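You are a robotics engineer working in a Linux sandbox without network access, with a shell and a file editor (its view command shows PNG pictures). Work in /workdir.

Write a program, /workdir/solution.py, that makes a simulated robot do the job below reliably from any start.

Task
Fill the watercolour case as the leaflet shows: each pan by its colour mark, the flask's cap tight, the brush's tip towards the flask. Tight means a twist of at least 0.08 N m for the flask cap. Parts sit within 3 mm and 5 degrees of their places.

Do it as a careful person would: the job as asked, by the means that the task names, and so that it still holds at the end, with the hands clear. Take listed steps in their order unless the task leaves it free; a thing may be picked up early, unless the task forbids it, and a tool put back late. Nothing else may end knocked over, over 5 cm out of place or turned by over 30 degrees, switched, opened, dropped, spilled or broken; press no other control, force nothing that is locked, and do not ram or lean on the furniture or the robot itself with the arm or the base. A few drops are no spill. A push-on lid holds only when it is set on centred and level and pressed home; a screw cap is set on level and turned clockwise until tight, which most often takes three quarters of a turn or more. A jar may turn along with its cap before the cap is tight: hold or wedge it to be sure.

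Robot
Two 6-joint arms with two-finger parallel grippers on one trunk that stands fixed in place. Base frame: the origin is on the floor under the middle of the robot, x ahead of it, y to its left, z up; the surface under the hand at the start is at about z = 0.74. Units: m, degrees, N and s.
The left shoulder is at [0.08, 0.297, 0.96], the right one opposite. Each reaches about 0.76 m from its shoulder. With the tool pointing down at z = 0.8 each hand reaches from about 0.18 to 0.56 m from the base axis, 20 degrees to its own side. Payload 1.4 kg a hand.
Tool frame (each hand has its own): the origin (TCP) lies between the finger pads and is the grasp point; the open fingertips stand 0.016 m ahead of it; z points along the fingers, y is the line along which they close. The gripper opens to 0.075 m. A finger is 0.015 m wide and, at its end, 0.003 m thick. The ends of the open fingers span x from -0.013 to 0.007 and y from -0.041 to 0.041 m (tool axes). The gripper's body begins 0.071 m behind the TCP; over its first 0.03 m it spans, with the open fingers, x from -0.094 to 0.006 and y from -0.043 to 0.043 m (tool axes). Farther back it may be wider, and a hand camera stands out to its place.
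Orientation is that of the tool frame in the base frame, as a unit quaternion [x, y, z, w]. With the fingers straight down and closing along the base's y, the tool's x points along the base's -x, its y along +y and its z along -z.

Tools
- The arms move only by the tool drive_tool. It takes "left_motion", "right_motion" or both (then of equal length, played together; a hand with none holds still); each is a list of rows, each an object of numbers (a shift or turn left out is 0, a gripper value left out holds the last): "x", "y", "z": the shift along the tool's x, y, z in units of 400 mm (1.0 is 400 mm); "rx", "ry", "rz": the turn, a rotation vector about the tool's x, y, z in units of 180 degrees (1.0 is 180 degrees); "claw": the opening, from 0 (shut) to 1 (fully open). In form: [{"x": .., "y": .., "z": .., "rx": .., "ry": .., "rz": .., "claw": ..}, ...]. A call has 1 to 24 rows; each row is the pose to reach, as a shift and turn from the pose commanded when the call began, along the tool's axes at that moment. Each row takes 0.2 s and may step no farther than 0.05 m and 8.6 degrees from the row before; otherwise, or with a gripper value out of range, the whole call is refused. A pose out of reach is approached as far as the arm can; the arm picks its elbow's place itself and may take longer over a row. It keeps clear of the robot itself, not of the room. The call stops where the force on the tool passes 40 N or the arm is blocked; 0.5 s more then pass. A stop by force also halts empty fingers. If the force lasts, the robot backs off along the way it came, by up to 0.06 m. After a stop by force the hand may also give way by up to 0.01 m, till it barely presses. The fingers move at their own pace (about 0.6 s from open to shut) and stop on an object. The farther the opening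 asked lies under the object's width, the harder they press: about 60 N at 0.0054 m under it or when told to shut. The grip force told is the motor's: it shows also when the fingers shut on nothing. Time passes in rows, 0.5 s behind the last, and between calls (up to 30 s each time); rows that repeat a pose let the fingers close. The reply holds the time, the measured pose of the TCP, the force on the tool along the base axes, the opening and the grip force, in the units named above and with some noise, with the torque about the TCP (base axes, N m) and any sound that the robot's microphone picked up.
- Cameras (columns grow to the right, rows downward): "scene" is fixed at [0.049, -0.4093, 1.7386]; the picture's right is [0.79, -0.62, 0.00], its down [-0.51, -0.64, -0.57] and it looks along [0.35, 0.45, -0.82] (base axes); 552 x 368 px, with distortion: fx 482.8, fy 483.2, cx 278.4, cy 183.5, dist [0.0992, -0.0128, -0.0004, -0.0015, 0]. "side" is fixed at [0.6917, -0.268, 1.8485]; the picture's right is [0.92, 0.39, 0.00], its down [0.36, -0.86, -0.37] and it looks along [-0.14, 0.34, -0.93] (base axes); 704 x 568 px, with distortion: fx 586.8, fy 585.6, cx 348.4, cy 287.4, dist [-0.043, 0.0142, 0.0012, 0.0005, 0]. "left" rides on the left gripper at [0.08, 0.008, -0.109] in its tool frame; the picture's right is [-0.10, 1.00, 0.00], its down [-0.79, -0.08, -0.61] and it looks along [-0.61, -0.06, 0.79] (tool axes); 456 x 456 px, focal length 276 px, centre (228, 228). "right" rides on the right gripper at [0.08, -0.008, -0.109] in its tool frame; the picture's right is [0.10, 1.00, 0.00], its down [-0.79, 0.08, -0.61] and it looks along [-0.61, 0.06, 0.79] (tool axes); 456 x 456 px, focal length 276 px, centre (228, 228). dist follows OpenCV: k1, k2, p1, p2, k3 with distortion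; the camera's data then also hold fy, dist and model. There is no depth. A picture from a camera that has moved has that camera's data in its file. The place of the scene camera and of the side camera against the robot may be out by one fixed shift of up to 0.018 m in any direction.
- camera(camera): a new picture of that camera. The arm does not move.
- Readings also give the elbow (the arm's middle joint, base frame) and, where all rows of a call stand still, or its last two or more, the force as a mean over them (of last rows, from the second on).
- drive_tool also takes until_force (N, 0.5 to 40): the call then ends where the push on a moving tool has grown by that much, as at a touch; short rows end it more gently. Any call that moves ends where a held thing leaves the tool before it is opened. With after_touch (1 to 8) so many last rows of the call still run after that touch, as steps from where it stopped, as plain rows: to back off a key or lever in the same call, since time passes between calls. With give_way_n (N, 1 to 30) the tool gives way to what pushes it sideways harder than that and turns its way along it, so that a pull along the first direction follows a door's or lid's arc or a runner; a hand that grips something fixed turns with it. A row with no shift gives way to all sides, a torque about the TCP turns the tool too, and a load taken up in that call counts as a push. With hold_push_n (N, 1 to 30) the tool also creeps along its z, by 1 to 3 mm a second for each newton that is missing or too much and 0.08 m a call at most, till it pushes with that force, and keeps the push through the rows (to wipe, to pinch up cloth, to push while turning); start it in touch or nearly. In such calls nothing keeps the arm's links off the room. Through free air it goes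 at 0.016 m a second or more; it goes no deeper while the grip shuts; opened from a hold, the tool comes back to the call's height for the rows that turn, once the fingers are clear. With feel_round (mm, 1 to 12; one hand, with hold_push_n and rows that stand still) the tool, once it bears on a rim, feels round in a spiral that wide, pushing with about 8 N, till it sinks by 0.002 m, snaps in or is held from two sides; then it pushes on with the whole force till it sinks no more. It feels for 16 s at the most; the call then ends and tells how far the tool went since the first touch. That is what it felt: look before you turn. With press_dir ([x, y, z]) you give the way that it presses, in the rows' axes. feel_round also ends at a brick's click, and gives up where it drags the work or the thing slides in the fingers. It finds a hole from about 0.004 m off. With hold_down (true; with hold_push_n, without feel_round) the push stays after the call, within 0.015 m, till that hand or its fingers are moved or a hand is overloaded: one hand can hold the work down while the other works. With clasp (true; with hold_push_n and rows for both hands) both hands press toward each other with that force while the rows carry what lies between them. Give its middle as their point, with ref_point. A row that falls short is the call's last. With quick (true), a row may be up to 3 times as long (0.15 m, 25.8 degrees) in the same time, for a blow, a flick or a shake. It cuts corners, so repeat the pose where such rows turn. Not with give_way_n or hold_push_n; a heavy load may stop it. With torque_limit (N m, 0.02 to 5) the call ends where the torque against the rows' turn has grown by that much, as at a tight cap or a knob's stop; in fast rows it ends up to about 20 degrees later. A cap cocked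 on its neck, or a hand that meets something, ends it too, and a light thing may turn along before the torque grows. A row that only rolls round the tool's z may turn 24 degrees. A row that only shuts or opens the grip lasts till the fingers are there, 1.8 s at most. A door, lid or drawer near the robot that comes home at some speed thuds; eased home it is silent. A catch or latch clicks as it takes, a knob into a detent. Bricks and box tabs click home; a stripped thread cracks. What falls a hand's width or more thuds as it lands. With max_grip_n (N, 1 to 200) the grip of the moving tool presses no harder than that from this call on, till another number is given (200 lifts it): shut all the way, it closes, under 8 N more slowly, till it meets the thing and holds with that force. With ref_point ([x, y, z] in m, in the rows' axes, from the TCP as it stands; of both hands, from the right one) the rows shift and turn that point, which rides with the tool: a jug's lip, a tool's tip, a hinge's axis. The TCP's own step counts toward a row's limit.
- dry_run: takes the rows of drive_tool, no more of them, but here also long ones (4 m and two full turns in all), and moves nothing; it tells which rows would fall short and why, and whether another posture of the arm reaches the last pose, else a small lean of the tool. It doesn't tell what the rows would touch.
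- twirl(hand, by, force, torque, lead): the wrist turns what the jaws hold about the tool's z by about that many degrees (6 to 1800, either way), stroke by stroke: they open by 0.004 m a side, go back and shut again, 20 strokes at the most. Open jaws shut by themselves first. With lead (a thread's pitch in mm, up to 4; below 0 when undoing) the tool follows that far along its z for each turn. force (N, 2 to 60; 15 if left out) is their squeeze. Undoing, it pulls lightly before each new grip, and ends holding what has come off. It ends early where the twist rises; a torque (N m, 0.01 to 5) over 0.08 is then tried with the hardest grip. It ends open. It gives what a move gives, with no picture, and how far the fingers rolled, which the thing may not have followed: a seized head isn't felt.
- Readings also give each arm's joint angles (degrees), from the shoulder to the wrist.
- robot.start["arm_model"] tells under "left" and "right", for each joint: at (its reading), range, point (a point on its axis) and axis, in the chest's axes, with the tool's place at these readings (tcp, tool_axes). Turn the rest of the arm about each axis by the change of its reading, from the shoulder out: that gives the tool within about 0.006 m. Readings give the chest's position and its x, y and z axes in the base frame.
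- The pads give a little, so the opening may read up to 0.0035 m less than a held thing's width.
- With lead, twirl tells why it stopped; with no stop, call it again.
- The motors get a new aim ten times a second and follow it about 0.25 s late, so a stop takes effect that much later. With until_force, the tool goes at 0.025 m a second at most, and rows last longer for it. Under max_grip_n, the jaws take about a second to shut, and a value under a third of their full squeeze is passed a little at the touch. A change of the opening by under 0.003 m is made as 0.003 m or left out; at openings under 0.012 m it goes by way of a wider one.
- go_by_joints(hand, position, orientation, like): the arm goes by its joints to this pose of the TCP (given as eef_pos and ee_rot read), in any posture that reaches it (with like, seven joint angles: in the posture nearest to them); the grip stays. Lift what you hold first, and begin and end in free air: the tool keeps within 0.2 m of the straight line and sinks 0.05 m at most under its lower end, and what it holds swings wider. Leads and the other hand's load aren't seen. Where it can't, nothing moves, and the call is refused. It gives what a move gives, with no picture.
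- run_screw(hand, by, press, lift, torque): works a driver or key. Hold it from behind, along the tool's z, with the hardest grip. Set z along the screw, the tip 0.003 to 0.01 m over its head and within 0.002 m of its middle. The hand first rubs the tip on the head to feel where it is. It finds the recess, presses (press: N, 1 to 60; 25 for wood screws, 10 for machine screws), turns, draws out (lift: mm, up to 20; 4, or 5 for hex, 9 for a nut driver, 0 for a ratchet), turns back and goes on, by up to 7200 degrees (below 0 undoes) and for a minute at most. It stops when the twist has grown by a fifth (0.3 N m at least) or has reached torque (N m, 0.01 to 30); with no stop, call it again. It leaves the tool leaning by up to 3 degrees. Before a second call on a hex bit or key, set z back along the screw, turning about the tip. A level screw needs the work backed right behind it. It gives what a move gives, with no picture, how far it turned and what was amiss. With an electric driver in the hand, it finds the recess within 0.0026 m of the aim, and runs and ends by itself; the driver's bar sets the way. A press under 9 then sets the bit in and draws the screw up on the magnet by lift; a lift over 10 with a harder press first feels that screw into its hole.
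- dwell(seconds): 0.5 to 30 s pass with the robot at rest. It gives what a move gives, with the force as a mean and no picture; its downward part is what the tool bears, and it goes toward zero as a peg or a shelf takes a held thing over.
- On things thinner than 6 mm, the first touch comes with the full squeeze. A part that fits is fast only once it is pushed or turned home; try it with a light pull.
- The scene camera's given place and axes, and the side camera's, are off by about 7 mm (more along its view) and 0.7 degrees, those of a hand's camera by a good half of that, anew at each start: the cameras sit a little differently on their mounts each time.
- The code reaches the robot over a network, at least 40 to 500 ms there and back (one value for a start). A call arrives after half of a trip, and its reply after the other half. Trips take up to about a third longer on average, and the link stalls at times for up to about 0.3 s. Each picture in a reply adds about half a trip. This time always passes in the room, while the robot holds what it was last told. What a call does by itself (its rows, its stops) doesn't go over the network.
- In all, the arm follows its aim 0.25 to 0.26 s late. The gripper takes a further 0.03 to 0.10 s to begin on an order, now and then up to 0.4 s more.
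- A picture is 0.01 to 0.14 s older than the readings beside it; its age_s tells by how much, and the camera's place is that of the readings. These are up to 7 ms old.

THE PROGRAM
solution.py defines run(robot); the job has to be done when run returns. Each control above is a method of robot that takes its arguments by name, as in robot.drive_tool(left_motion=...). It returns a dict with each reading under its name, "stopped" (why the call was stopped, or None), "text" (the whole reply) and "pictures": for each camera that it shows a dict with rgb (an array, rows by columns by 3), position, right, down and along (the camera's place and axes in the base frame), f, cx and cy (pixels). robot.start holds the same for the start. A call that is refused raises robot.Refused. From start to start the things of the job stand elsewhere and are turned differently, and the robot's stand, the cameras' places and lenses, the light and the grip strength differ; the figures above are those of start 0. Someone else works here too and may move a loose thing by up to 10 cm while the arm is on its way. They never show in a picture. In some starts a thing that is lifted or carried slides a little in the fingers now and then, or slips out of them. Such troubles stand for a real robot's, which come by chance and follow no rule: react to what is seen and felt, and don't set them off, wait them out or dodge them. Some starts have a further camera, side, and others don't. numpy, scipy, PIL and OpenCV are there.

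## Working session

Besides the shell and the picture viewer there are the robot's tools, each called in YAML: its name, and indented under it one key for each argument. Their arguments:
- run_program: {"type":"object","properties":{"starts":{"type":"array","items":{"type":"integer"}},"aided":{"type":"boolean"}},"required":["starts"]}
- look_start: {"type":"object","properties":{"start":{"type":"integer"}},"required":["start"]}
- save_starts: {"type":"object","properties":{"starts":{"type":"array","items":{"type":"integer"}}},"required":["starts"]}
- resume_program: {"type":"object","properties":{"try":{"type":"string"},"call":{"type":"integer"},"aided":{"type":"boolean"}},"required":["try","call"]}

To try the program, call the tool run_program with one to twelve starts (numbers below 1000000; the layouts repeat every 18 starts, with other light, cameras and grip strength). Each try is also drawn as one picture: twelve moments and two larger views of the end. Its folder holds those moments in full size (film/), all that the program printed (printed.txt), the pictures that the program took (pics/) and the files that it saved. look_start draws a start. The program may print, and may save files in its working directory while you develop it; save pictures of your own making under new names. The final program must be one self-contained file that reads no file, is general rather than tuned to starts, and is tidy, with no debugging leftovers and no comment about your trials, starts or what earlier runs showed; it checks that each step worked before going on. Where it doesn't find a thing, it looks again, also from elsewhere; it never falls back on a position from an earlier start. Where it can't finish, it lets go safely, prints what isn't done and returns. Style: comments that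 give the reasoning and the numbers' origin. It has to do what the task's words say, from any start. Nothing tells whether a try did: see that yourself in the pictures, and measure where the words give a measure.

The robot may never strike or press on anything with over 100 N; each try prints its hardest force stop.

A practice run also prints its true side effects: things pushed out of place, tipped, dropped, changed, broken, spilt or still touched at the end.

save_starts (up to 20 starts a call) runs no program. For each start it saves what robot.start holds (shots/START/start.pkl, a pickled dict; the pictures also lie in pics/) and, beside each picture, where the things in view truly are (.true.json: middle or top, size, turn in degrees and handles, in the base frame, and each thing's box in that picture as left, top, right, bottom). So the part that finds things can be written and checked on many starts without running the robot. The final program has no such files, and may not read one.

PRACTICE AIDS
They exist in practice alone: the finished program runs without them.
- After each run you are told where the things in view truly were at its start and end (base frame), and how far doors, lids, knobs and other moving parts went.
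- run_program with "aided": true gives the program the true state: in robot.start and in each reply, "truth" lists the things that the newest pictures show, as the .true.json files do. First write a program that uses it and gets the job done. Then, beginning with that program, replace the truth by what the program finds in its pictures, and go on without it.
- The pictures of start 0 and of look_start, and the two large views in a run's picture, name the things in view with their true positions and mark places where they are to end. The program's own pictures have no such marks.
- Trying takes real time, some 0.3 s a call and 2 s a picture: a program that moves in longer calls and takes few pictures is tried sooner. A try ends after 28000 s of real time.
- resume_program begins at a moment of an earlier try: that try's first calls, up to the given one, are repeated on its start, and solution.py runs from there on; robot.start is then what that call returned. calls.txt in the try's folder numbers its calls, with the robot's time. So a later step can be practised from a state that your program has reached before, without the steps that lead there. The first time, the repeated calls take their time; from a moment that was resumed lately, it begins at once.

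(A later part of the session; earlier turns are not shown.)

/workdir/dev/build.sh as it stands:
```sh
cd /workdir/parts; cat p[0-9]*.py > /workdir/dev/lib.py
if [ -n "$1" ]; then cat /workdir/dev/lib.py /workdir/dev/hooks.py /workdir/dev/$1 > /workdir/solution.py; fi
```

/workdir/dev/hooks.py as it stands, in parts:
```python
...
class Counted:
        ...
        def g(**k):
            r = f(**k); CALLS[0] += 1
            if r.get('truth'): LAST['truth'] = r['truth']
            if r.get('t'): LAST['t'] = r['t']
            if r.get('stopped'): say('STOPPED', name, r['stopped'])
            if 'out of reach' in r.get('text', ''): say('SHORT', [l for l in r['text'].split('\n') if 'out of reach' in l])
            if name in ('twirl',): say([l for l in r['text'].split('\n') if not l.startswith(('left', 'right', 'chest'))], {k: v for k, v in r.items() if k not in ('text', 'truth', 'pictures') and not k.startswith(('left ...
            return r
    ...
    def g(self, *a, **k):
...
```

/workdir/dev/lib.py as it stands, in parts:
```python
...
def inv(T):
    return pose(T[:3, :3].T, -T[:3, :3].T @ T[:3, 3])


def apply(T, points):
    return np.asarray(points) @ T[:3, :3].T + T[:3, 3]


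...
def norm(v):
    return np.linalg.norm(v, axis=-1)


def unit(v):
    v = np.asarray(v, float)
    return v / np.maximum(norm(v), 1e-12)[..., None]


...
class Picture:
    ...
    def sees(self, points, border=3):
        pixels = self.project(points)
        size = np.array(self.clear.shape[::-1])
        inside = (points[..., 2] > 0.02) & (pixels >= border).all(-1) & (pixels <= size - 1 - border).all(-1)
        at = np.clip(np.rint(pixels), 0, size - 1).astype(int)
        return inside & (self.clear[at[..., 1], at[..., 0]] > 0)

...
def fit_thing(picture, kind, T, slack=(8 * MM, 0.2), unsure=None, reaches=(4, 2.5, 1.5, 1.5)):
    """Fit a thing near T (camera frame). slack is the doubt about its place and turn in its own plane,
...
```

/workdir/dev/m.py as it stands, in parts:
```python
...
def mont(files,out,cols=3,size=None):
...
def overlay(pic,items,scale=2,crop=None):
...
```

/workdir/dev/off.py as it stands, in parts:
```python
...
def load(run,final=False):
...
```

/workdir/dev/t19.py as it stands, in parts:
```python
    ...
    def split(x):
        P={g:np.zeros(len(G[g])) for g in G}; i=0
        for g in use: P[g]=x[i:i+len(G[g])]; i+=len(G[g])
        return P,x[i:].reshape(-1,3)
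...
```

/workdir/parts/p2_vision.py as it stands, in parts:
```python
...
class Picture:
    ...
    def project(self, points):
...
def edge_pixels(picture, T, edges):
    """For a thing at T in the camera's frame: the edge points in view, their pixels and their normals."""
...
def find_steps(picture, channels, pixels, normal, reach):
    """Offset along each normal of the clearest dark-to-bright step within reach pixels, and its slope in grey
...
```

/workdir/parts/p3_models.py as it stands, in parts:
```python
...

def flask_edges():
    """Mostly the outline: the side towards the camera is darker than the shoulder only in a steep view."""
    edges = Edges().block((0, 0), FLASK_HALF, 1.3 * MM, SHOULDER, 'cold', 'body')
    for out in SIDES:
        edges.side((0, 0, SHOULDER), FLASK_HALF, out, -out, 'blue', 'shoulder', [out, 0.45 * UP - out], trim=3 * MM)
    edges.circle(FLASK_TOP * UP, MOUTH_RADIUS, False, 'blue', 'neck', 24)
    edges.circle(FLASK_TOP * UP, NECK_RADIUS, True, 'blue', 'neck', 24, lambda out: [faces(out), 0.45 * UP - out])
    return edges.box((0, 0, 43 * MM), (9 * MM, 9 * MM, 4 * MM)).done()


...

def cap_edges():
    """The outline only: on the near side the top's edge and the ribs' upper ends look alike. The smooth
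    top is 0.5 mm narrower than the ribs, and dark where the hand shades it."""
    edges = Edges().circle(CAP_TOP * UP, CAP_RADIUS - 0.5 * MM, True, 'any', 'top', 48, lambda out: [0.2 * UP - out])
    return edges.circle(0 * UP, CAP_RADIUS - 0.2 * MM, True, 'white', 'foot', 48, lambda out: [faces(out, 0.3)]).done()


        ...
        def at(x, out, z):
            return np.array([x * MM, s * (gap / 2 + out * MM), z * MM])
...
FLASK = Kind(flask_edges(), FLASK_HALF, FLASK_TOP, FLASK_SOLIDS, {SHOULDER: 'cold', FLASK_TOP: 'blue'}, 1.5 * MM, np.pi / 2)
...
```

```bash
cd /workdir; cat parts/p8_steps.py
```

```text
# ---------------------------------------------------------------- the job

class Job(Handler):
    # How far above its place each kind first meets the case: pins, pocket, socket, neck and cradles.
    ENTRY = {INSERT: 11.6 * MM, PAN: PLATE, FLASK: SOCKET_TOP - FLOOR, CAP: FLASK_TOP - SHOULDER, BRUSH: 6 * MM}

    capped = False          # once set on, the cap holds to the flask and can only be turned
    tight = False

    def look_past(self, hold, place):
        """Find the case where the held thing hides too much of it, or where it has been pushed aside."""
        hand, start = hold.hand, hold.hand.pose
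        for aside in (0, 0.07, -0.07):
            T = hand.lifted(start @ shift(y=aside), 0.06)
            if hand.margin(T) > 2 * DEG:
                hand.travel(T, T[2, 3])
                self.at[hold.name], picture = hold.pose, hand.look()
                if self.see_base(picture, place) or self.see_case(picture) and self.see_base(picture, place):
                    return True
        return False

    def aim(self, hold, place, height):
        """Bring the held thing that far above its place, by pictures that show both. The shut fingers may
        hide nearly all of the brush."""
        hand, seen_past = hold.hand, False
        for _ in range(4):
            picture = hand.look()
            if not (self.holds(hold) and (self.see_held(hold, picture) or hold.kind is BRUSH)):
                return False
            if not (self.see_base(picture, place) or seen_past or (seen_past := self.look_past(hold, place))):
                return False
            T = shift(z=height) @ self.at['case'] @ place @ hold.grasp
            off = norm(to_vec(inv(T) @ hand.pose) * np.repeat((1, 0.1), 3))
            if off < 7 * MM:
                return True
            if hand.margin(T) < 0.5 * DEG:
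                return False
            if off > 0.02:
                self.carry(hold, T @ inv(hold.grasp))
            else:
                hand.move(T, speed=0.05)
        return False

    def is_down(self, hold, goal, attempt):
        """A thing that has missed stays 6 mm up or more. The readings are good to about 3 mm, so where they
        leave a doubt twice, the thing is let go of and a picture decides."""
        return self.holds(hold) and hold.pose[2, 3] - goal[2, 3] < (4 * MM if hold.kind is PAN and not attempt else 5.3 * MM)

    def lower(self, hold, goal, attempt):
        """Straight down. Where the insert comes to rest on the pins, it is rubbed over them in a widening
        spiral; friction in the joints swallows about half of its radius."""
        hand, T, entry = hold.hand, goal @ hold.grasp, self.ENTRY[hold.kind]
        hand.move(shift(z=entry + 3 * MM) @ T, speed=0.04)
        self.settle(hand, shift(z=entry + 3 * MM) @ T, 1 * MM)
        if hold.kind is INSERT:
            hand.move(shift(z=entry - 6 * MM) @ T, speed=0.02)
            for ring in range(4):
                if hold.pose[2, 3] - goal[2, 3] < entry - 4.5 * MM or not self.holds(hold):
                    break
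                hand.follow([shift(radius * np.cos(angle), radius * np.sin(angle), entry - 7 * MM) @ T for radius, angle in
                             zip(np.linspace(1 + ring, 2 + ring, 12) * 1.2 * MM, np.arange(12) * 30 * DEG + attempt * 2)])
        hand.move(shift(z=-3 * MM) @ T, speed=0.03)
        return self.is_down(hold, goal, attempt)

    def tip_in(self, hold, goal, attempt):
        """A square foot has 0.5 mm of play, less than the arm can aim. So it is tilted till one corner is
        3 mm lower than the next, that corner is dipped in well clear of the walls and slid against them.
        The arm yields about 1.5 mm to a newton, so the command goes well beyond the walls, and deeper after a miss."""
        hand, kind, ways, dip = hold.hand, hold.kind, [], (5.5 if attempt else 4) * MM
        rim = shift(z=self.ENTRY[kind]) @ goal
        for sx, sy in itertools.product((1, -1), repeat=2):
            corner = shift(*kind.half * (sx, sy))
            tilt = np.array([0, 0, 0, *(1.5 * MM / kind.half[::-1] * (-sy, sx)), 0])

            def held(out, depth, share):
                return rim @ corner @ shift(out * sx, out * sy, -depth) @ from_vec(share * tilt) @ inv(corner)

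            way = [held(-3.5 * MM, -6 * MM, 1), held(-3.5 * MM, dip, 1), held(5 * MM, dip + 0.5 * MM, 1),
                   held(4 * MM, dip + 0.5 * MM, 0), held(0, self.ENTRY[kind] + 2.5 * MM, 0)]
            tools = np.array(way) @ hold.grasp
            gap = min(self.clearance(T @ hold.grasp, hold.width, hold.name) for T in (held(-3.5 * MM, 2.5 * MM, 1), held(0, 3 * MM, 1)))
            if kind is PAN:
                gap = min(gap, self.distances(apply(way[0], kind.footprint), hold.name).min())
            ways.append((strain(hand, tools).max() + max(0, 4 * MM - gap) / MM, tools))
        ways.sort(key=lambda way: way[0])
        ways = [tools for cost, tools in ways if cost <= ways[0][0] + 3]
        self.feel_along(hand, ways[attempt % len(ways)])
        return self.is_down(hold, goal, attempt)

    def feel_along(self, hand, tools):
        """From free air above the first of these poses, slowly through the others."""
        hand.move(shift(z=8 * MM) @ tools[0], tools[0], speed=0.04)
        self.settle(hand, tools[0])
        hand.move(*tools[1:], speed=0.02)

    def tip_on(self, hold, goal, attempt):
        """The cap has as little play. Tilted towards a finger, its low side hooks over the neck and is drawn
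        against it; the flask is loose enough in its socket to centre itself. A first touch well off centre
        gives the neck's height as the arm reads it, and a cap that is on lies 4 mm lower."""
        hand, neck = hold.hand, shift(z=self.ENTRY[CAP]) @ goal
        across = unit(hold.grasp[:3, 1] * (1, 1, 0))

        def held(side, out, up, tilt=0):
            return neck @ from_vec(np.r_[(side * out * across + up * UP) * MM, side * tilt * DEG * np.cross(UP, across)]) @ hold.grasp

        sides = sorted((1, -1), key=lambda side: strain(hand, held(side, 4, 5, 18)))
        sides = [side for side in sides if hand.margin(held(side, 4, 5, 18)) > 1 * DEG] or sides
        hand.move(held(sides[0], 7, 5), held(sides[0], 7, -4.5), speed=0.03)
        neck = shift(z=hold.pose[2, 3] - neck[2, 3]) @ neck
        for k, draw in enumerate(((1.5, 1.5, -0.5, 3.5), (3.5, -0.5, 1.5, 1.5))[attempt % 2]):
            side = sides[k % len(sides)]
            hand.move(shift(z=5 * MM) @ hand.pose, held(side, 4.5, 5, 18), held(side, 4.5, 0.7, 18), speed=0.04)
            self.settle(hand, held(side, 4.5, 0.7, 18), 1 * MM)
            hand.move(held(side, -draw, 0.7, 18), held(side, -draw, -2, 10), held(side, -draw, -4), held(side, 0, -7), speed=0.02)
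            self.capped = self.holds(hold) and hold.pose[2, 3] < neck[2, 3] - 2 * MM
            say('   hook', side, draw, (hold.pose[2, 3] - neck[2, 3]) / MM, (neck[2, 3] - goal[2, 3]) / MM)
            if self.capped or not self.holds(hold):
                break
        return self.capped

    def twist(self, hand, stroke):
        """Turn the gripped cap through these poses; True if it held fast. The twist is read less what the empty
        wrist's friction shows, and is taken to 0.2 N m, well over the 0.08 asked for."""
        idle = hand.twist
        hand.drive([hand.command], 0, max_grip_n=35)          # the pads then slip at about 0.4 N m, which spares the thread
        if not -4 * MM < hand.gap - 2 * CAP_RADIUS < 2.5 * MM:
            return None
        free = hand.follow(shift(z=-1.5 * MM) @ stroke, torque_limit=0.15)
        say('   stroke', free, idle, hand.twist, hand.gap, to_vec(inv(stroke[-1]) @ hand.pose) * MD)
        if free and hand.twist - idle < 0.13:
            return False
        for _ in range(8):
            hand.drive([hand.command @ turn('z', 2.5 * DEG)] * 2)
            say('   nudge', hand.twist, hand.gap)
            if hand.twist - idle > 0.2:
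                break
        fast = hand.twist - idle > 0.15          # short of 0.2 N m only where the case turns along
        hand.drive([hand.read] * 2)
        return fast

    def tighten(self):
        """Screw the cap down in quarter turns; the square socket holds the flask. Fingertips that bear on the
        flask's shoulder would feel like a tight cap, so it has to hold fast once more in a higher grip."""
        place = self.places['cap'] @ shift(z=6.5 * MM)
        tips = (self.at['case'] @ place)[:3, 3]
        strokes = [(hand, np.array([grasp_pose(tips, hand.azimuth(tips) + (first - angle) * DEG, 0) for angle in range(-5, span + 1, 5)]))
                   for hand in self.hands for span in (90, 45) for first in range(-60, 111, 10)]
        hand, stroke = min(strokes, key=lambda option: strain(*option, 6 * DEG).max() + 60 / len(option[1])
                           + 20 * norm(option[0].pose[:3, 3] - tips))
        wide, in_a_row, higher = 2 * CAP_RADIUS + 16 * MM, 0, 0.0
        if norm(hand.pose[:3, 3] - stroke[0, :3, 3]) > 0.02:
            self.use(hand)
            hand.travel(hand.lifted(stroke[0], self.HOVER), gap=wide)
            self.see_base(hand.look(), place)
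            stroke = shift(*(self.at['case'] @ place)[:3, 3] - tips) @ stroke
        for _ in range(2 + 1080 // (5 * len(stroke) - 10)):          # three turns at the most
            poses = shift(z=higher) @ stroke
            hand.fingers(wide)
            hand.move(*self.round_to(hand, poses[0]), poses[1], speed=0.16)
            self.settle(hand, poses[1])
            fast = self.twist(hand, poses[2:])
            if fast is None:          # the grip has missed the cap
                higher = max(higher - 1.5 * MM, -3 * MM)
            else:
                in_a_row, higher = (in_a_row + 1, 2 * MM) if fast else (0, higher)
            if in_a_row == 2:
                break
        hand.drive([hand.command], wide, max_grip_n=200)
        hand.hold, self.tight = None, in_a_row == 2
        hand.rise(self.HOVER, 0.05)
        if self.check(hand, 'cap'):
            return self.tight
        where = self.at.pop('cap')
        self.capped = not self.sits(hand.look(), 'flask')          # a bare neck: the cap has come off
        self.at['cap'], self.tight = where, self.tight and self.capped
        return False

    @staticmethod
    def round_to(hand, T):
        """Upright poses that lead to T with the wrist rolling the way that its range allows."""
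        start = hand.pose
        roll = hand.calibration.readings(T)[5] - hand.q[5]
        angle = roll + wrap(yaw_of(T @ FINGERS_DOWN) - yaw_of(start @ FINGERS_DOWN) - roll)
        return [pose((turn('z', (share - 1) * angle) @ T)[:3, :3], start[:3, 3] + share * (T[:3, 3] - start[:3, 3]))
                for share in (1 / 3, 2 / 3, 1)]

    def sits(self, picture, name):
        """Whether the picture shows the thing in its place. One that rests on a rim is so tilted or raised
        that a third of its edges miss."""
        kind, place = KINDS[name], self.places[name]
        if not self.see_base(picture, place):
            return False
        T = inv(picture.T) @ self.at['case'] @ place
        T = facing(T) if kind is BRUSH else T
        top = self.at['case'][2, 3] + place[2, 3] + kind.height
        view = picture.without([body for body in self.bodies(name) if body[:, 2].max() > top + 2 * MM])
        edges = kind.edges.above(self.ENTRY[kind] + 2 * MM) if kind in (PAN, FLASK) else kind.edges
        sigma = np.array([(2 if kind is BRUSH else 0.7) * MM, 0.7 * MM, 0.5 * MM, 0.5 * DEG, 0.5 * DEG, 1 * DEG])
        fit = self.fit = fit_edges(view, edges, T, sigma, (4, 2, 1.5, 1.5))
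        self.off = inv(T) @ fit.T
        if kind is BRUSH and not (agrees(fit, 'ferrule') or agrees(fit, 'end')):          # nothing else fixes it lengthwise
            return False
        return (fit.share > 0.82 and fit.whole > 0.4 and norm((inv(T) @ fit.T)[:3, 3]) < (1.7 if kind is CAP else 2.3) * MM
                and looks_right(view, kind, fit) and is_named(name, fit))

    def check(self, hand, name, near=True):
        """Look whether the thing sits in its place: from where the hand is, if that is near, and from elsewhere."""
        self.placed.discard(name)
        self.at[name] = self.at['case'] @ self.places[name]
        views = [T for _, T in viewpoints(hand, self.at[name][:3, 3], self.at[name][2, 3] + np.array([0.08, 0.11]), row=150)]
        for T in ([None] * near + views[:25:12])[:3]:
            if T is not None:
                hand.travel(T, gap=Hand.FULL_GAP)
            if self.sits(hand.look(), name):
                self.placed.add(name)
                self.fallen.discard(name)
                self.set_case(self.at['case'])
                return True
        self.fallen.add(name)
        return False

    def put_in(self, hold):
        """Seat the held thing and let go of it."""
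        hand, name, place = hold.hand, hold.name, inv(self.at['case']) @ hold.goal
        height = self.ENTRY[hold.kind] + 18 * MM
        seat = {PAN: self.tip_in, FLASK: self.tip_in, CAP: self.tip_on}.get(hold.kind, self.lower)
        self.carry(hold, shift(z=height) @ hold.goal)
        for attempt in range(4):
            if not (self.holds(hold) and self.aim(hold, place, height)):
                break
            goal = self.at['case'] @ place
            if seat(hold, goal, attempt):
                if name == 'cap':
                    return self.tighten()
                self.let_go(hold)
                return self.check(hand, name)
            if self.holds(hold):
                hand.move(shift(z=height) @ goal @ hold.grasp, speed=0.05)
        self.put_back(hold)
        return False

    def way_in(self, name):
        return self.plan(name, self.at['case'] @ self.variants(name), True)

    def install(self, name):
        hold = self.pick(name, lambda: self.way_in(name))
        return bool(hold) and self.put_in(hold)

    def achieve(self, name):
        """Get one thing into its place, whatever lies between."""
        for attempt in range(6):
            if name == 'cap' and self.capped:
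                if self.tighten() or attempt > 1:
                    return self.tight
            elif name not in self.at and not self.search(name):
                return False
            elif self.way_in(name) is None:          # no one grasp serves for taking it and for putting it in
                if not (self.set_aside(name, for_grasp=True) or name == 'insert' and self.pull_insert() or self.bring_case()):
                    return False
                continue
            elif self.install(name):
                return True
            moves = self.case_moves
            if self.view_case(self.nearer('case')) and self.case_moves > moves:
                self.bring_case()
        return False

    def inspect(self):
        """A look at the whole; what is in doubt there is looked at closely. The pans hide much of the insert
        and the cap hides the flask, but they can't be in their places unless these are."""
        hand = self.nearer('case')
        self.use(hand)
        for _, T in viewpoints(hand, self.at['case'][:3, 3], TABLE + np.array([0.15, 0.19]))[:1]:
            hand.travel(T, gap=Hand.FULL_GAP)
        picture = hand.look()
        self.see_case(picture)
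        covered = {'insert': self.placed & PAINTS.keys(), 'flask': self.capped}
        shown = [name for name in self.places if name in self.placed and not covered.get(name)]
        for name in [name for name in shown if not self.sits(picture, name)]:
            hand = self.nearer(name)
            self.use(hand)
            self.check(hand, name, False)

    def missing(self):
        return [name for name in self.places if name not in self.placed or name == 'cap' and not self.tight]

    def work(self):
        self.survey()
        if 'case' not in self.at:
            return
        if self.bring_case():
            self.calibrate()
        for _ in range(3):
            for name in self.missing():
                base = 'insert' if name in PAINTS else 'flask' if name == 'cap' else None
                if base in (None, *self.placed):
                    self.safely(self.achieve, name)
            self.safely(self.inspect)
            if not self.missing():
                return

    def safely(self, step, *arguments):
        """A step that breaks off, by a refused call or otherwise, must not leave anything in a hand."""
        try:
            step(*arguments)
        except Exception as error:
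            print('A step broke off:', repr(error))
            say(__import__('traceback').format_exc())
            for hand in self.hands:
                hold, hand.hold = hand.hold, None
                if hold and (hold.name == 'case' or hold.name == 'cap' and self.capped):
                    self.safely(self.let_go, hold)
                elif hold:
                    self.safely(self.put_back, hold)


def run(robot):
    job = Job(robot)
    job.safely(job.work)
    job.safely(job.use, None)
    print('Not done: ' + ', '.join(job.missing()) if job.missing() else 'The case is filled.')
```

```bash
cd /workdir; sed -n 275,424p parts/p5_find.py; diff dev/parts_before_tumble/p3_models.py parts/p3_models.py
```

```text
        for hand in sorted(self.hands, key=lambda hand: hand is not first):
            self.use(hand)
            if hand is not first and first.calibration.known:
                hand.calibration.anchors[self.case_moves] = self.at['case']
            views = viewpoints(hand, self.at['case'][:3, 3], TABLE + np.array([0.11, 0.17, 0.24]))
            if not views:
                continue
            choices = [T for cost, T in views if cost < views[0][0] + 0.2]
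            q = joints_for(hand.side, np.array(choices)) * (1, 1, 0.7, 0.7, 1, 0.3)
            wanted, chosen, missed = 4 if hand.calibration.known else 7, [0], []
            while len(chosen) < 2 * wanted:
                chosen.append(norm(q[:, None] - q[chosen]).min(1).argmax())
            for k in chosen[:1] + sorted(chosen[1:wanted], key=lambda k: q[k, 5]) + chosen[wanted:]:
                hand.travel(choices[k], gap=Hand.FULL_GAP)
                picture = hand.look()
                if self.learn_from_case(hand, picture):
                    wanted -= 1 + sum(self.learn_from_case(hand, earlier) for earlier in missed)
                    missed = []
                else:
                    missed.append(picture)
                if wanted <= 0:
                    break
            if hand.calibration.known:
                self.see_fingers(hand)

    def see_fingers(self, hand, gap=0.035):
        """The dark fingers show best in front of the case's bright floor; they tell where the camera sits."""
        outline = box_corners((0, 0, RIM), (*CASE_INNER, 0))

        def spill(T):
            """How far the fingers reach beyond the floor, as the camera sees it."""
            eye, points = (apply(inv(self.at['case']) @ T, p) for p in (hand.calibration.mount[:3, 3], finger_edges(gap).points))
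            behind = eye + (points - eye) * (RIM - eye[2]) / (points - eye)[:, 2:]
            return (abs(behind[:, :2]) - CASE_INNER).max()

        views = viewpoints(hand, self.at['case'][:3, 3], TABLE + np.array([0.1, 0.13, 0.17]), row=235)
        for _, T in sorted(views, key=lambda view: view[0] + 10 * max(spill(view[1]), -0.02))[:12:4]:
            hand.travel(T, gap=gap)
            picture = hand.look()
            picture.clear[:] = 0
            floor = picture.project(apply(inv(picture.T) @ self.at['case'], outline))
            cv2.fillConvexPoly(picture.clear, cv2.convexHull(np.rint(floor).astype(np.int32)), 1)
            fit = fit_edges(picture, finger_edges(hand.gap), inv(hand.calibration.mount),
                            np.repeat((5 * MM, 0.4 * DEG), 3), (10, 6, 3, 1.5, 1.5))
            if fit.share > 0.8 and fit.count > 70:
                fit.information += np.diag(np.repeat((0, (0.2 * DEG) ** -2), 3))
                hand.calibration.fingers = fit
                hand.calibration.solve()
                if agrees(fit, 'tip'):
                    return

    def survey(self):
        """Find everything, and learn the arms' errors on the way."""
        names = ['case', *self.places]
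        for swing in (0, 20, -20):
            pictures = self.scan(swing)
            if 'case' not in self.at:
                self.note(pictures, ['case'])
            if 'case' in self.at:
                if not any(hand.calibration.known for hand in self.hands):
                    self.calibrate()
                self.note(pictures, [name for name in names if name not in self.at])
            if all(name in self.at for name in names):
                break

    def see_base(self, picture, place, hidden=()):
        """Bring the case's pose up to date from a close picture, by whichever of case and insert tells
        better where that place in it is. They have 0.5 mm of play between them. A wall that is hardly in
        view can be taken for another edge, so only fits count that agree with the best supported one."""
        found = []
        for name in ('case', 'insert') if 'insert' in self.placed else ('case',):
            view = picture.without(self.bodies(*(['insert'] if name == 'insert' else [])) + list(hidden))
            guesses = search_edges(view, KINDS[name], inv(picture.T) @ self.at[name], 0.02, KINDS[name].yaws(4 * DEG), 1)
            for T in [inv(picture.T) @ self.at[name]] + guesses:
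                fit = fit_thing(view, KINDS[name], T, reaches=(8, 5, 2.5, 1.5, 1.5))
                if fit.share > 0.7 and fit.count >= 25:
                    offset = inv(INSERT_PLACE) if name == 'insert' else np.eye(4)
                    J = adjoint(inv(offset @ place))[:2]
                    on_insert = abs(place[:2, 3] - INSERT_PLACE[:2, 3]).max() < 0.06
                    scatter = fit.covariance((1.0, 1.0, 1.5 * MM, 0.5 * DEG, 0.5 * DEG, 1.0))
                    doubt = np.sqrt(np.trace(J @ scatter @ J.T)) + 0.5 * MM * ((name == 'insert') != on_insert)
                    if doubt < 3 * MM * fit.share ** 2:
                        found.append((doubt / fit.share ** 2, fit.count * fit.share ** 2, level(fit.world @ offset)))
        if found:
            surest = max(found, key=lambda entry: entry[1])[2]
            found = [entry for entry in found if norm(((entry[2] - surest) @ place)[:2, 3]) < 3 * MM]
            self.set_case(min(found, key=lambda entry: entry[0])[2])
        return bool(found)

    def see(self, picture, name, span, turns):
        """Update the place of a loose thing from this picture."""
        kind = KINDS[name]
        for fit in spot(picture, kind, level(self.at[name]), span, turns, 2 + int(span / 0.02)):
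            if is_named(name, fit) and (span < 0.03 or not self.taken(name, fit)):
                self.at[name] = level(fit.world)
                if kind is BRUSH and fit.world[2, 3] > TABLE + BRUSH_ON_REST - 5 * MM:
                    self.at['rest'] = self.at[name]
                return True
        return False

    def has_room(self, name, T):
        """Whether a thing can be at T: not sunk into the table or the case's floor, nor where another is."""
        in_case = (abs(apply(inv(self.at['case']), T[:3, 3])[:2]) < CASE_INNER).all()
        others = [at for other, at in self.at.items() if other != name and KINDS[other] in (PAN, FLASK, CAP)]
        return (T[2, 3] > TABLE + FLOOR * in_case - 3.5 * MM
                and all(norm((at - T)[:3, 3] * (1, 1, 1.4)) > 0.014 for at in others))

    def see_askew(self, picture, name, span, turns):
        """The same for a fallen thing. Far from where it was, it may lie on the table or on the case's things,
        and it may have tumbled; it then goes by the name of that form till it has been stood up."""
        near, wide, found = self.at[name], span > 0.03, []
        rest = TABLE + BRUSH_HALF[1] * (name == 'brush')
        guesses = [flat(*near[:2, 3], rest + rise, yaw_of(near)) for rise in (0, FLOOR, RIM + 4 * MM)] if wide else [near]
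        for form, guess in itertools.product((name, *TUMBLED.get(KINDS[name], ())) if wide else (name,), guesses):
            found += [(fit.count * fit.share ** 3, form, fit.world) for fit in spot_askew(picture, KINDS[form], guess, span, turns)
                      if is_named(form, fit) and self.has_room(name, fit.world) and (form == name or fit.share > 0.8)]
        if not found:
            return False
        _, form, T = max(found, key=lambda entry: entry[0])
        del self.at[name]
        self.at[form] = T
        self.fallen.add(form)
        if tilt_of(T) < 6 * DEG and T[2, 3] < rest + 5 * MM:          # flat on the table after all
            self.at[form] = flat(*T[:2, 3], rest, yaw_of(T))
            self.fallen.discard(form)
        return True

    def search(self, name):
        """Look for a thing that is no longer where it was: round that place, then on the whole table and in the case."""
        for around in (name, 'case'):
            if around in self.at:
                self.at[name] = self.at[around]
                hand = self.nearer(name)
                self.use(hand)
                for _, T in viewpoints(hand, np.array([*self.at[name][:2, 3], TABLE]), TABLE + np.array([0.13, 0.19]))[:45:15]:
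                    hand.travel(T, gap=Hand.FULL_GAP)
                    picture = hand.look()
                    if around == 'case' or name in self.fallen:
                        self.see_base(picture, inv(self.at['case']) @ self.at[name])
                    elif self.see(picture, name, 0.16, np.pi):
                        return True
                    if self.see_askew(picture, name, 0.12, np.pi):
                        return name in self.at
            if around == name:
                self.note(self.scan(20), [name])
                if name in self.at:
                    self.fallen.discard(name)
                    return True
        del self.at[name]
        return False
75c75
<     edges = Edges()
---
>     edges = Edges().block((0, 0), FLASK_HALF, 1.3 * MM, SHOULDER, 'cold', 'body')
77,83c77
<         shoulder = (0, 0, SHOULDER), FLASK_HALF, out, -out
<         edges.side(*shoulder, 'cold', 'shoulder', [-out], trim=3 * MM)
<         edges.side(*shoulder, 'blue', 'shoulder', [out, 0.45 * UP - out], trim=3 * MM)
<         edges.side((0, 0, 1.3 * MM), FLASK_HALF, out, UP, 'cold', 'body', [faces(out)], trim=3 * MM)
<         for aside in (np.cross(UP, out), np.cross(out, UP)):
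<             corner = (out + aside) * FLASK_HALF[0]
<             edges.line(corner + 4 * MM * UP, corner + 34 * MM * UP, -aside - out, 'cold', 'body', [faces(out), -aside])
---
>         edges.side((0, 0, SHOULDER), FLASK_HALF, out, -out, 'blue', 'shoulder', [out, 0.45 * UP - out], trim=3 * MM)
88a83,101
> def lying_flask_edges():
>     """With the neck along x. From the foot's side the neck's end shows as an outline, from the other the mouth does."""
>     radius, end, ahead = FLASK_HALF[0], FLASK_TOP - SHOULDER / 2, SIDES[0]
>     edges = Edges().block((0, 0), (SHOULDER / 2, radius), 1 * MM, 2 * radius, 'cold', 'body')
>     for angle in np.arange(0, 360, 20) * DEG:
>         out, centre = np.array([0, np.cos(angle), np.sin(angle)]), end * ahead + radius * UP
>         edges.point(centre + NECK_RADIUS * out, np.cross(ahead, out), -ahead, 'cold', 'neck', [0.3 * UP - ahead, out - 0.3 * UP])
>         edges.point(centre + MOUTH_RADIUS * out, np.cross(ahead, out), out, 'blue', 'neck', [faces(ahead, 0.3)])
>     return edges.box((end - 6 * MM, 0, radius), (5 * MM, 9 * MM, 9 * MM)).done()
> 
> 
> def lying_pan_edges():
>     """On a long side, with the paint towards x: the white foot, and the thin white rim beyond the band."""
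>     top, length, band, rim = 2 * PAN_HALF[0], PAN_HALF[1], BAND_FOOT - PAN_TOP / 2, BAND_TOP - PAN_TOP / 2
>     edges = Edges().block(((band - PAN_TOP / 2) / 2, 0), (BAND_FOOT / 2, length), 0.5 * MM, top, 'white', 'foot', SIDES[1:])
>     edges.line((band, -length, top), (band, length, top), (-1, 0, 0), 'white', 'band')
>     return edges.line((rim, -length, top), (rim, length, top), (1, 0, 0), 'white', 'rim').done()
> 
> 
165a179,185
> # What slips from the fingers may tumble. A quarter turn about its y stands it up, or lays the upturned pan on its side.
> LYING_FLASK = Kind(lying_flask_edges(), (SHOULDER / 2, FLASK_HALF[0]), 2 * FLASK_HALF[0], None,
>                    {2 * FLASK_HALF[0]: 'cold'}, 1.5 * MM, telling='neck')
> LYING_PAN = Kind(lying_pan_edges(), (PAN_TOP / 2, PAN_HALF[1]), 2 * PAN_HALF[0], None,
>                  {2 * PAN_HALF[0]: 'white'}, 1 * MM, 2 * np.pi, 'rim')
> UPTURNED_PAN = Kind(Edges().block((0, 0), PAN_HALF, PAN_TOP - BAND_FOOT, PAN_TOP, 'white', 'foot').done(),
>                     PAN_HALF, PAN_TOP, None, {PAN_TOP: 'white'}, 1 * MM)
```

```bash
cd /workdir; cat dev/off.py dev/ed.py dev/lg.sh dev/sm.sh dev/t45.py dev/t31.py dev/x12.py
```

```text
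from lib import *
import pickle,m,time,glob
np.set_printoptions(linewidth=200,suppress=True,precision=2)
MD=np.repeat((1e3,1/DEG),3)
def load(run,final=False):
    f=glob.glob(f'/workdir/runs/{run}*/log.pkl')[0]
    D=pickle.load(open(f,'rb')); out=[]
    last={e['side']:e['values'] for e in D['pics']}
    for k,e in enumerate(D['pics']):
        c=Calibration(e['side'],e['mount']); c.values=last[e['side']] if final else e['values']; c.values=c.values if len(c.values)==17 else np.r_[c.values[:12],0,0,c.values[12],0,0]; c.fingers=final or e.get('fingers'); c.views=[None]*7 if c.fingers else []; c.gain=e.get('gain',np.ones(3))
        G=e['given']; p=Picture(dict(rgb=e['rgb'] if 'rgb' in e else cv2.imdecode(e['jpg'],1),right=G[:3,0],down=G[:3,1],along=G[:3,2],position=G[:3,3],f=276.2,cx=228,cy=228),c)
        p.clear=np.unpackbits(e['clear']).reshape(456,456).copy(); p.gap=e['gap']; p.number=k; p.at=e.get('at'); p.placed=e.get('placed'); p.truth=e.get('truth'); out.append(p)
    return out,D['extra']
def show(ps,items=None,scale=.75,cols=5,crop=(0,0,456,320),gain=1.3,out='/tmp/v.png'):
    ims=[]
    for k,p in enumerate(ps):
        im=m.overlay(p,items[k] if items else [],scale,crop); im=np.clip(im*float(gain),0,255).astype(np.uint8)
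        cv2.putText(im,str(p.number),(4,16),0,.5,(0,255,255),1); ims.append(im)
    m.mont(ims,out,cols)
def sub(f,*pairs):
    f=f if f.startswith('/') else '/workdir/parts/'+f
    s=open(f).read()
    for a,b in zip(pairs[::2],pairs[1::2]):
        assert a in s,(f,a); s=s.replace(a,b)
    open(f,'w').write(s)
def cut(f,a,b,new):
    f=f if f.startswith('/') else '/workdir/parts/'+f
    s=open(f).read(); i=s.index(a); j=s.index(b,i) if b else len(s)
    open(f,'w').write(s[:i]+new+s[j:])
#!/bin/sh
# log of a run between two call numbers
awk -v a=$2 -v b=$3 '$1>=a && $1<=b' /workdir/runs/$1*/dev.txt | grep -vE "retake|settle|^ *[0-9]+ +[<>] (pick|install|put_in)|carry.*True|aim.*True|see_base.*True|view_case.*True${4:+|$4}" | sed -E 's/ +/ /g; s/ c[0-9.]+ gap/ g/; s/ lean/ l/' | cut -c1-${5:-140}
#!/bin/sh
# summary: calls for each step
for d in /workdir/runs/$1*/; do echo -n "$(basename $d): "; grep CHECKPOINT $d/dev.txt | grep -v "calibrate () .*XX" | awk '{n=$1-p; p=$1; s=($3=="achieve")?$4:$3; gsub(/[^a-z_]/,"",s); if(n>0) printf "%s %d, ", substr(s,1,6), n} END{print ""}'; done
from off import *
cols=[]
for run in sorted(glob.glob('/workdir/runs/043*')+glob.glob('/workdir/runs/037*')):
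    ps,_=load(run.split('/')[-1],True); sh=[]
    for p in ps[30:]:
        if 'flask' in p.at and 'flask' not in p.placed and p.gap>0.036:
            T=inv(p.T)@p.at['flask']
            if p.sees(T[None,:3,3],30)[0] and T[2,3]<.3:
                f=fit_thing(p,FLASK,T)
                if f.whole>.6: ok=looks_right(p,FLASK,f); sh.append((f.share,ok)); cols.append(f.colour)
    print(run[-3:],len(sh),np.round(np.min(sh,0),2),np.round(np.mean(sh,0),2))
c=np.array(cols); print(np.percentile(np.c_[c[:,2]/c[:,0],c[:,1]/c[:,0],c[:,1]/c[:,2]],[0,5,50,95,100],axis=0))
from off import *
import re
src=open('hooks.py').read()
exec(src[src.index('def unplain'):src.index('def restore')])
def job_of(run,call=None):
    D=pickle.load(open(glob.glob(f'/workdir/runs/{run}*/states.pkl')[0],'rb'))
    return unplain(pickle.loads(D[call or min(D)])['job'])
if __name__=='__main__':
  for run,side in (('031_start110',0),('032_start112',1),('032_start116',0)):
    c=job_of(run).hands[side].calibration
    Ts=[c.tool(q)@c.mount@f.T for q,f,pl in c.views]
    M=np.median([[*T[:2,3],yaw_of(T)] for T in Ts],0)
    for T,(q,f,pl) in zip(Ts,c.views): print(run,(q/DEG).round(),pl,f.count,round(f.share,2),(to_vec(inv(flat(*M[:2],TABLE,M[2]))@T)*MD).round(1))
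  ps,_=load('032_start117'); p=ps[36]; s=object.__new__(Job); s.at=dict(p.at); s.placed=set()
  view=p.without(s.bodies())
  f=fit_thing(view,CASE,inv(p.T)@s.at['case'],reaches=(8,5,2.5,1.5,1.5)); J=adjoint(inv(shift(-.1215,.03,.03)))[:2]
  print(f.count,f.share,f.parts,np.sqrt(np.diag(J@f.covariance()@J.T))*1e3,to_vec(inv(s.at['case'])@f.world)*MD)
_drive = Hand.drive
def _d(self, commands, gap=None, **o):
    r = _drive(self, commands, gap, **o)
    extra = [l for l in self.reply['text'].split('\n') if not l.startswith(('left_', 'right_', 'chest', 't:'))]
    say('DRIVE', len(commands), gap, 'read-cmd', (self.read[:3, 3] - self.command[:3, 3]) * 1e3, to_vec(inv(self.command) @ self.read)[3:] / DEG, 'F', self.reply[self.side + '_ft_force'], 'z', round(self.pose[2, 3] * 1e3 - 740, 1), extra)
    return r
Hand.drive = _d
def run(robot):
    try:
        job = restore(Counted(robot), '038_start127', 482)
        job.achieve('cap')
    finally: dump()
```

```bash
cd /workdir/dev; sh build.sh; cat > t46.py <<'E'
from off import *
import lib
src=open('parts_before_tumble/p3_models.py').read()
ns=dict(vars(lib)); exec(src[src.index('def flask_edges'):src.index('def cap_edges')],ns); OLD=ns['flask_edges'](); NEW=FLASK.edges
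for run in sorted(glob.glob('/workdir/runs/043*')+glob.glob('/workdir/runs/037*')):
    ps,_=load(run.split('/')[-1],True); sh=[]
    for p in ps[30:]:
        if 'flask' in p.at and 'flask' not in p.placed and p.gap>0.036:
            T=inv(p.T)@p.at['flask']
            if p.sees(T[None,:3,3],30)[0] and T[2,3]<.3:
                FLASK.edges=NEW; f=fit_thing(p,FLASK,T); FLASK.edges=OLD; g=fit_thing(p,FLASK,T)
                if f.whole>.6: sh.append((f.share,g.share,f.count,g.count,norm((f.world-g.world)[:3,3])*1e3))
    print(run[-3:],len(sh),np.round(np.min(sh,0),2),np.round(np.mean(sh,0),2))
E
python3 t46.py; grep -h "sits.*flask" /workdir/runs/043*/dev.txt /workdir/runs/037*/dev.txt | cut -c1-70
```

```text
118 2 [ 0.76  0.77 74.   72.    0.08] [ 0.82  0.83 80.   77.5   0.09]
119 3 [ 0.82  0.84 56.   55.    0.03] [ 0.93  0.94 65.67 63.33  0.22]
120 4 [ 0.69  0.72 59.   59.    0.02] [ 0.8   0.82 75.25 74.    0.06]
121 1 [ 0.81  0.81 62.   59.    0.1 ] [ 0.81  0.81 62.   59.    0.1 ]
122 4 [ 0.74  0.76 53.   53.    0.12] [ 0.82  0.84 65.75 63.    0.18]
123 7 [ 0.8   0.76 60.   57.    0.02] [ 0.91  0.9  76.   71.86  0.36]
124 4 [ 0.67  0.71 49.   51.    0.04] [ 0.83  0.85 71.5  70.5   0.1 ]
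125 2 [ 0.77  0.79 74.   73.    0.07] [ 0.8   0.84 77.5  77.5   0.09]
126 3 [ 0.77  0.73 60.   54.    0.3 ] [ 0.9   0.88 69.67 64.    0.48]
128 1 [ 0.78  0.81 60.   59.    0.17] [ 0.78  0.81 60.   59.    0.17]
129 4 [ 0.85  0.86 58.   57.    0.03] [ 0.92  0.93 82.5  79.75  0.12]
135 4 [ 0.78  0.78 45.   44.    0.11] [ 0.89  0.89 60.5  57.5   0.16]
 369     sits p97 flask = True fit72/0.91 [ 0.2 -0.2  0.8  0.5  0.2  0
 362     sits p96 flask = True fit70/0.91 [ 0.1  0.   0.6  0.3 -0.6 -0
 336     sits p94 flask = True fit50/0.85 [ 0.3  0.1 -0.3 -0.4  0.   0
 377     sits p101 flask = True fit52/0.90 [ 0.4 -0.7 -0.5  0.3 -0.   
 351     sits p94 flask = True fit76/0.96 [-0.1  0.1  0.3 -0.1  0.4 -0
 361     sits p99 flask = True fit51/0.88 [ 0.2 -0.3 -0.1 -0.3 -0.  -0
 310     sits p86 flask = True fit71/0.91 [-0.7  0.4 -0.3  0.3 -0.1 -0
 326     sits p88 flask = True fit58/0.98 [ 0.1 -0.4  0.1 -0.2 -0.5  0
 344     sits p90 flask = True fit67/0.87 [-0.1 -0.3  0.5  0.3  0.  -0
 343     sits p95 flask = True fit55/0.95 [-0.1 -0.1  0.4 -0.4 -0.2  0
 402     sits p104 flask = True fit60/0.90 [ 0.2 -0.5  0.3  0.4 -0.5  
 350     sits p90 flask = True fit60/0.90 [ 0.3  0.3  0.  -0.4 -0.3  0
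```

```bash
cd /workdir/dev; cat > t47.py <<'E'
from off import *
import collections
E=FLASK.edges; st=collections.defaultdict(list); keep=[]
for run in sorted(glob.glob('/workdir/runs/043*')+glob.glob('/workdir/runs/037*')):
    ps,_=load(run.split('/')[-1],True)
    for p in ps[30:]:
        if 'flask' in p.at and 'flask' not in p.placed and p.gap>0.036:
            T=inv(p.T)@p.at['flask']
            if p.sees(T[None,:3,3],30)[0] and T[2,3]<.3:
                f=fit_thing(p,FLASK,T)
                if f.whole<.6: continue
                idx,pix,n=edge_pixels(p,f.T,E); off,sl=find_steps(p,E.channels[idx],pix,n,2.5)
                if f.share<.8: keep.append((p,f))
                eye=inv(f.T)[:3,3]
                for i,o,s in zip(idx,off,sl):
                    P=E.points[i]; ray=unit(eye-P)
                    if abs(E.along[i][2])>.9: key='corner'+('lo' if P[2]<.02 else 'hi')
                    elif P[2]<.003: key='foot'
                    elif P[2]<.04: key='sh'+E.channels[i]
                    else: key='mouth' if norm(P[:2])<.008 else 'neck'
                    st[key].append((o,s,abs(o)<.8 and s>4))
for k,v in st.items():
    v=np.array(v,float); print(k,len(v),'good',v[:,2].mean().round(2),'off',np.percentile(v[v[:,1]>4,0],[10,50,90]),'slope',np.percentile(v[:,1],[10,50,90]))
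ims=[]
for p,f in keep[:8]:
    c=p.project(apply(f.T,[[0,0,.025]]))[0].astype(int); x,y=np.clip(c-55,0,346)
    ims.append(m.overlay(p,[(E,f.T)],3,(x,y,x+110,y+110)))
m.mont(ims,'/tmp/v.png',4)
E
sed -n 1,40p m.py; python3 t47.py
```

```text
import cv2,numpy as np,sys
def mont(files,out,cols=3,size=None):
    ims=[cv2.imread(f) if isinstance(f,str) else f for f in files]
    if size: ims=[cv2.resize(i,size,interpolation=cv2.INTER_AREA) for i in ims]
    h=max(i.shape[0] for i in ims); w=max(i.shape[1] for i in ims)
    rows=(len(ims)+cols-1)//cols
    M=np.zeros((rows*h,cols*w,3),np.uint8)
    for k,i in enumerate(ims):
        r,c=divmod(k,cols); M[r*h:r*h+i.shape[0],c*w:c*w+i.shape[1]]=i
    cv2.imwrite(out,M)
def logmont(path,out='/tmp/v.png',sel=None,cols=4,scale=1.0):
    import pickle
    L=pickle.load(open(path,'rb')); ims=[]
    for k,e in enumerate(L):
        if sel is not None and k not in sel: continue
        t,c,r=e[:3]
        im=r['pictures'][c]['rgb'][...,::-1].copy()
        s=scale*456/im.shape[1]
        im=cv2.resize(im,None,fx=s,fy=s,interpolation=cv2.INTER_CUBIC if s>1 else cv2.INTER_AREA)
        cv2.putText(im,f'{k} {t}',(4,16),0,.5,(0,255,255),1); ims.append(im)
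    mont(ims,out,cols)
def overlay(pic,items,scale=2,crop=None):
    import lib
    im=np.clip(pic.rgb,0,255).astype(np.uint8)[...,::-1].copy()
    im[pic.clear==0]=(im[pic.clear==0]*.6+np.array([40,0,40])).astype(np.uint8)
    im=cv2.resize(im,None,fx=scale,fy=scale,interpolation=cv2.INTER_CUBIC)
    for model,T,col in items:
        e=model; idx,px,n=lib.edge_pixels(pic,T,e)
        for u in px: cv2.circle(im,tuple(np.rint(((u+.5)*scale-.5)*8).astype(int)),6,col,-1,cv2.LINE_AA,3)
    if crop is not None:
        x0,y0,x1,y1=[int(v*scale) for v in crop]; im=im[max(y0,0):y1,max(x0,0):x1]
    return im
def lm(path,out='/tmp/v.png',sel=None,cols=4,scale=1.0,gain=1.0,crop=None):
    import pickle
    L=pickle.load(open(path,'rb')); ims=[]
    for k,e in enumerate(L):
        if sel is not None and k not in sel: continue
        im=np.clip(e['pic']['rgb'][...,::-1]*float(gain),0,255).astype(np.uint8)
        s=scale*456/im.shape[1]
        if crop: im=im[crop[1]:crop[3],crop[0]:crop[2]]
shcold 753 good 0.93 off [-0.6  -0.03  0.24] slope [11.76 21.65 33.14]
foot 441 good 0.65 off [-0.64  0.04  0.45] slope [ 0.62  7.9  14.07]
cornerlo 450 good 0.7 off [-0.25  0.24  1.14] slope [ 3.28  9.67 18.48]
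cornerhi 369 good 0.69 off [-0.15  0.4   1.3 ] slope [ 7.7  13.46 22.82]
shblue 169 good 0.96 off [-0.39  0.1   0.43] slope [20.88 42.22 68.97]
mouth 928 good 0.97 off [-0.23  0.06  0.42] slope [ 36.28  70.25 109.41]
neck 137 good 0.9 off [-0.54 -0.03  0.69] slope [14.54 31.47 56.44]Traceback (most recent call last):
  File "/workdir/dev/t47.py", line 27, in <module>
    ims.append(m.overlay(p,[(E,f.T)],3,(x,y,x+110,y+110)))
               ~~~~~~~~~^^^^^^^^^^^^^^^^^^^^^^^^^^^^^^^^^
  File "/workdir/dev/m.py", line 27, in overlay
    for model,T,col in items:
        ^^^^^^^^^^^
ValueError: not enough values to unpack (expected 3, got 2)
```

```bash
cd /workdir/dev; sed -i 's/\[(E,f.T)\]/[(E,f.T,(0,0,255))]/' t47.py; python3 t47.py >/dev/null
```

```text
(no output)
```

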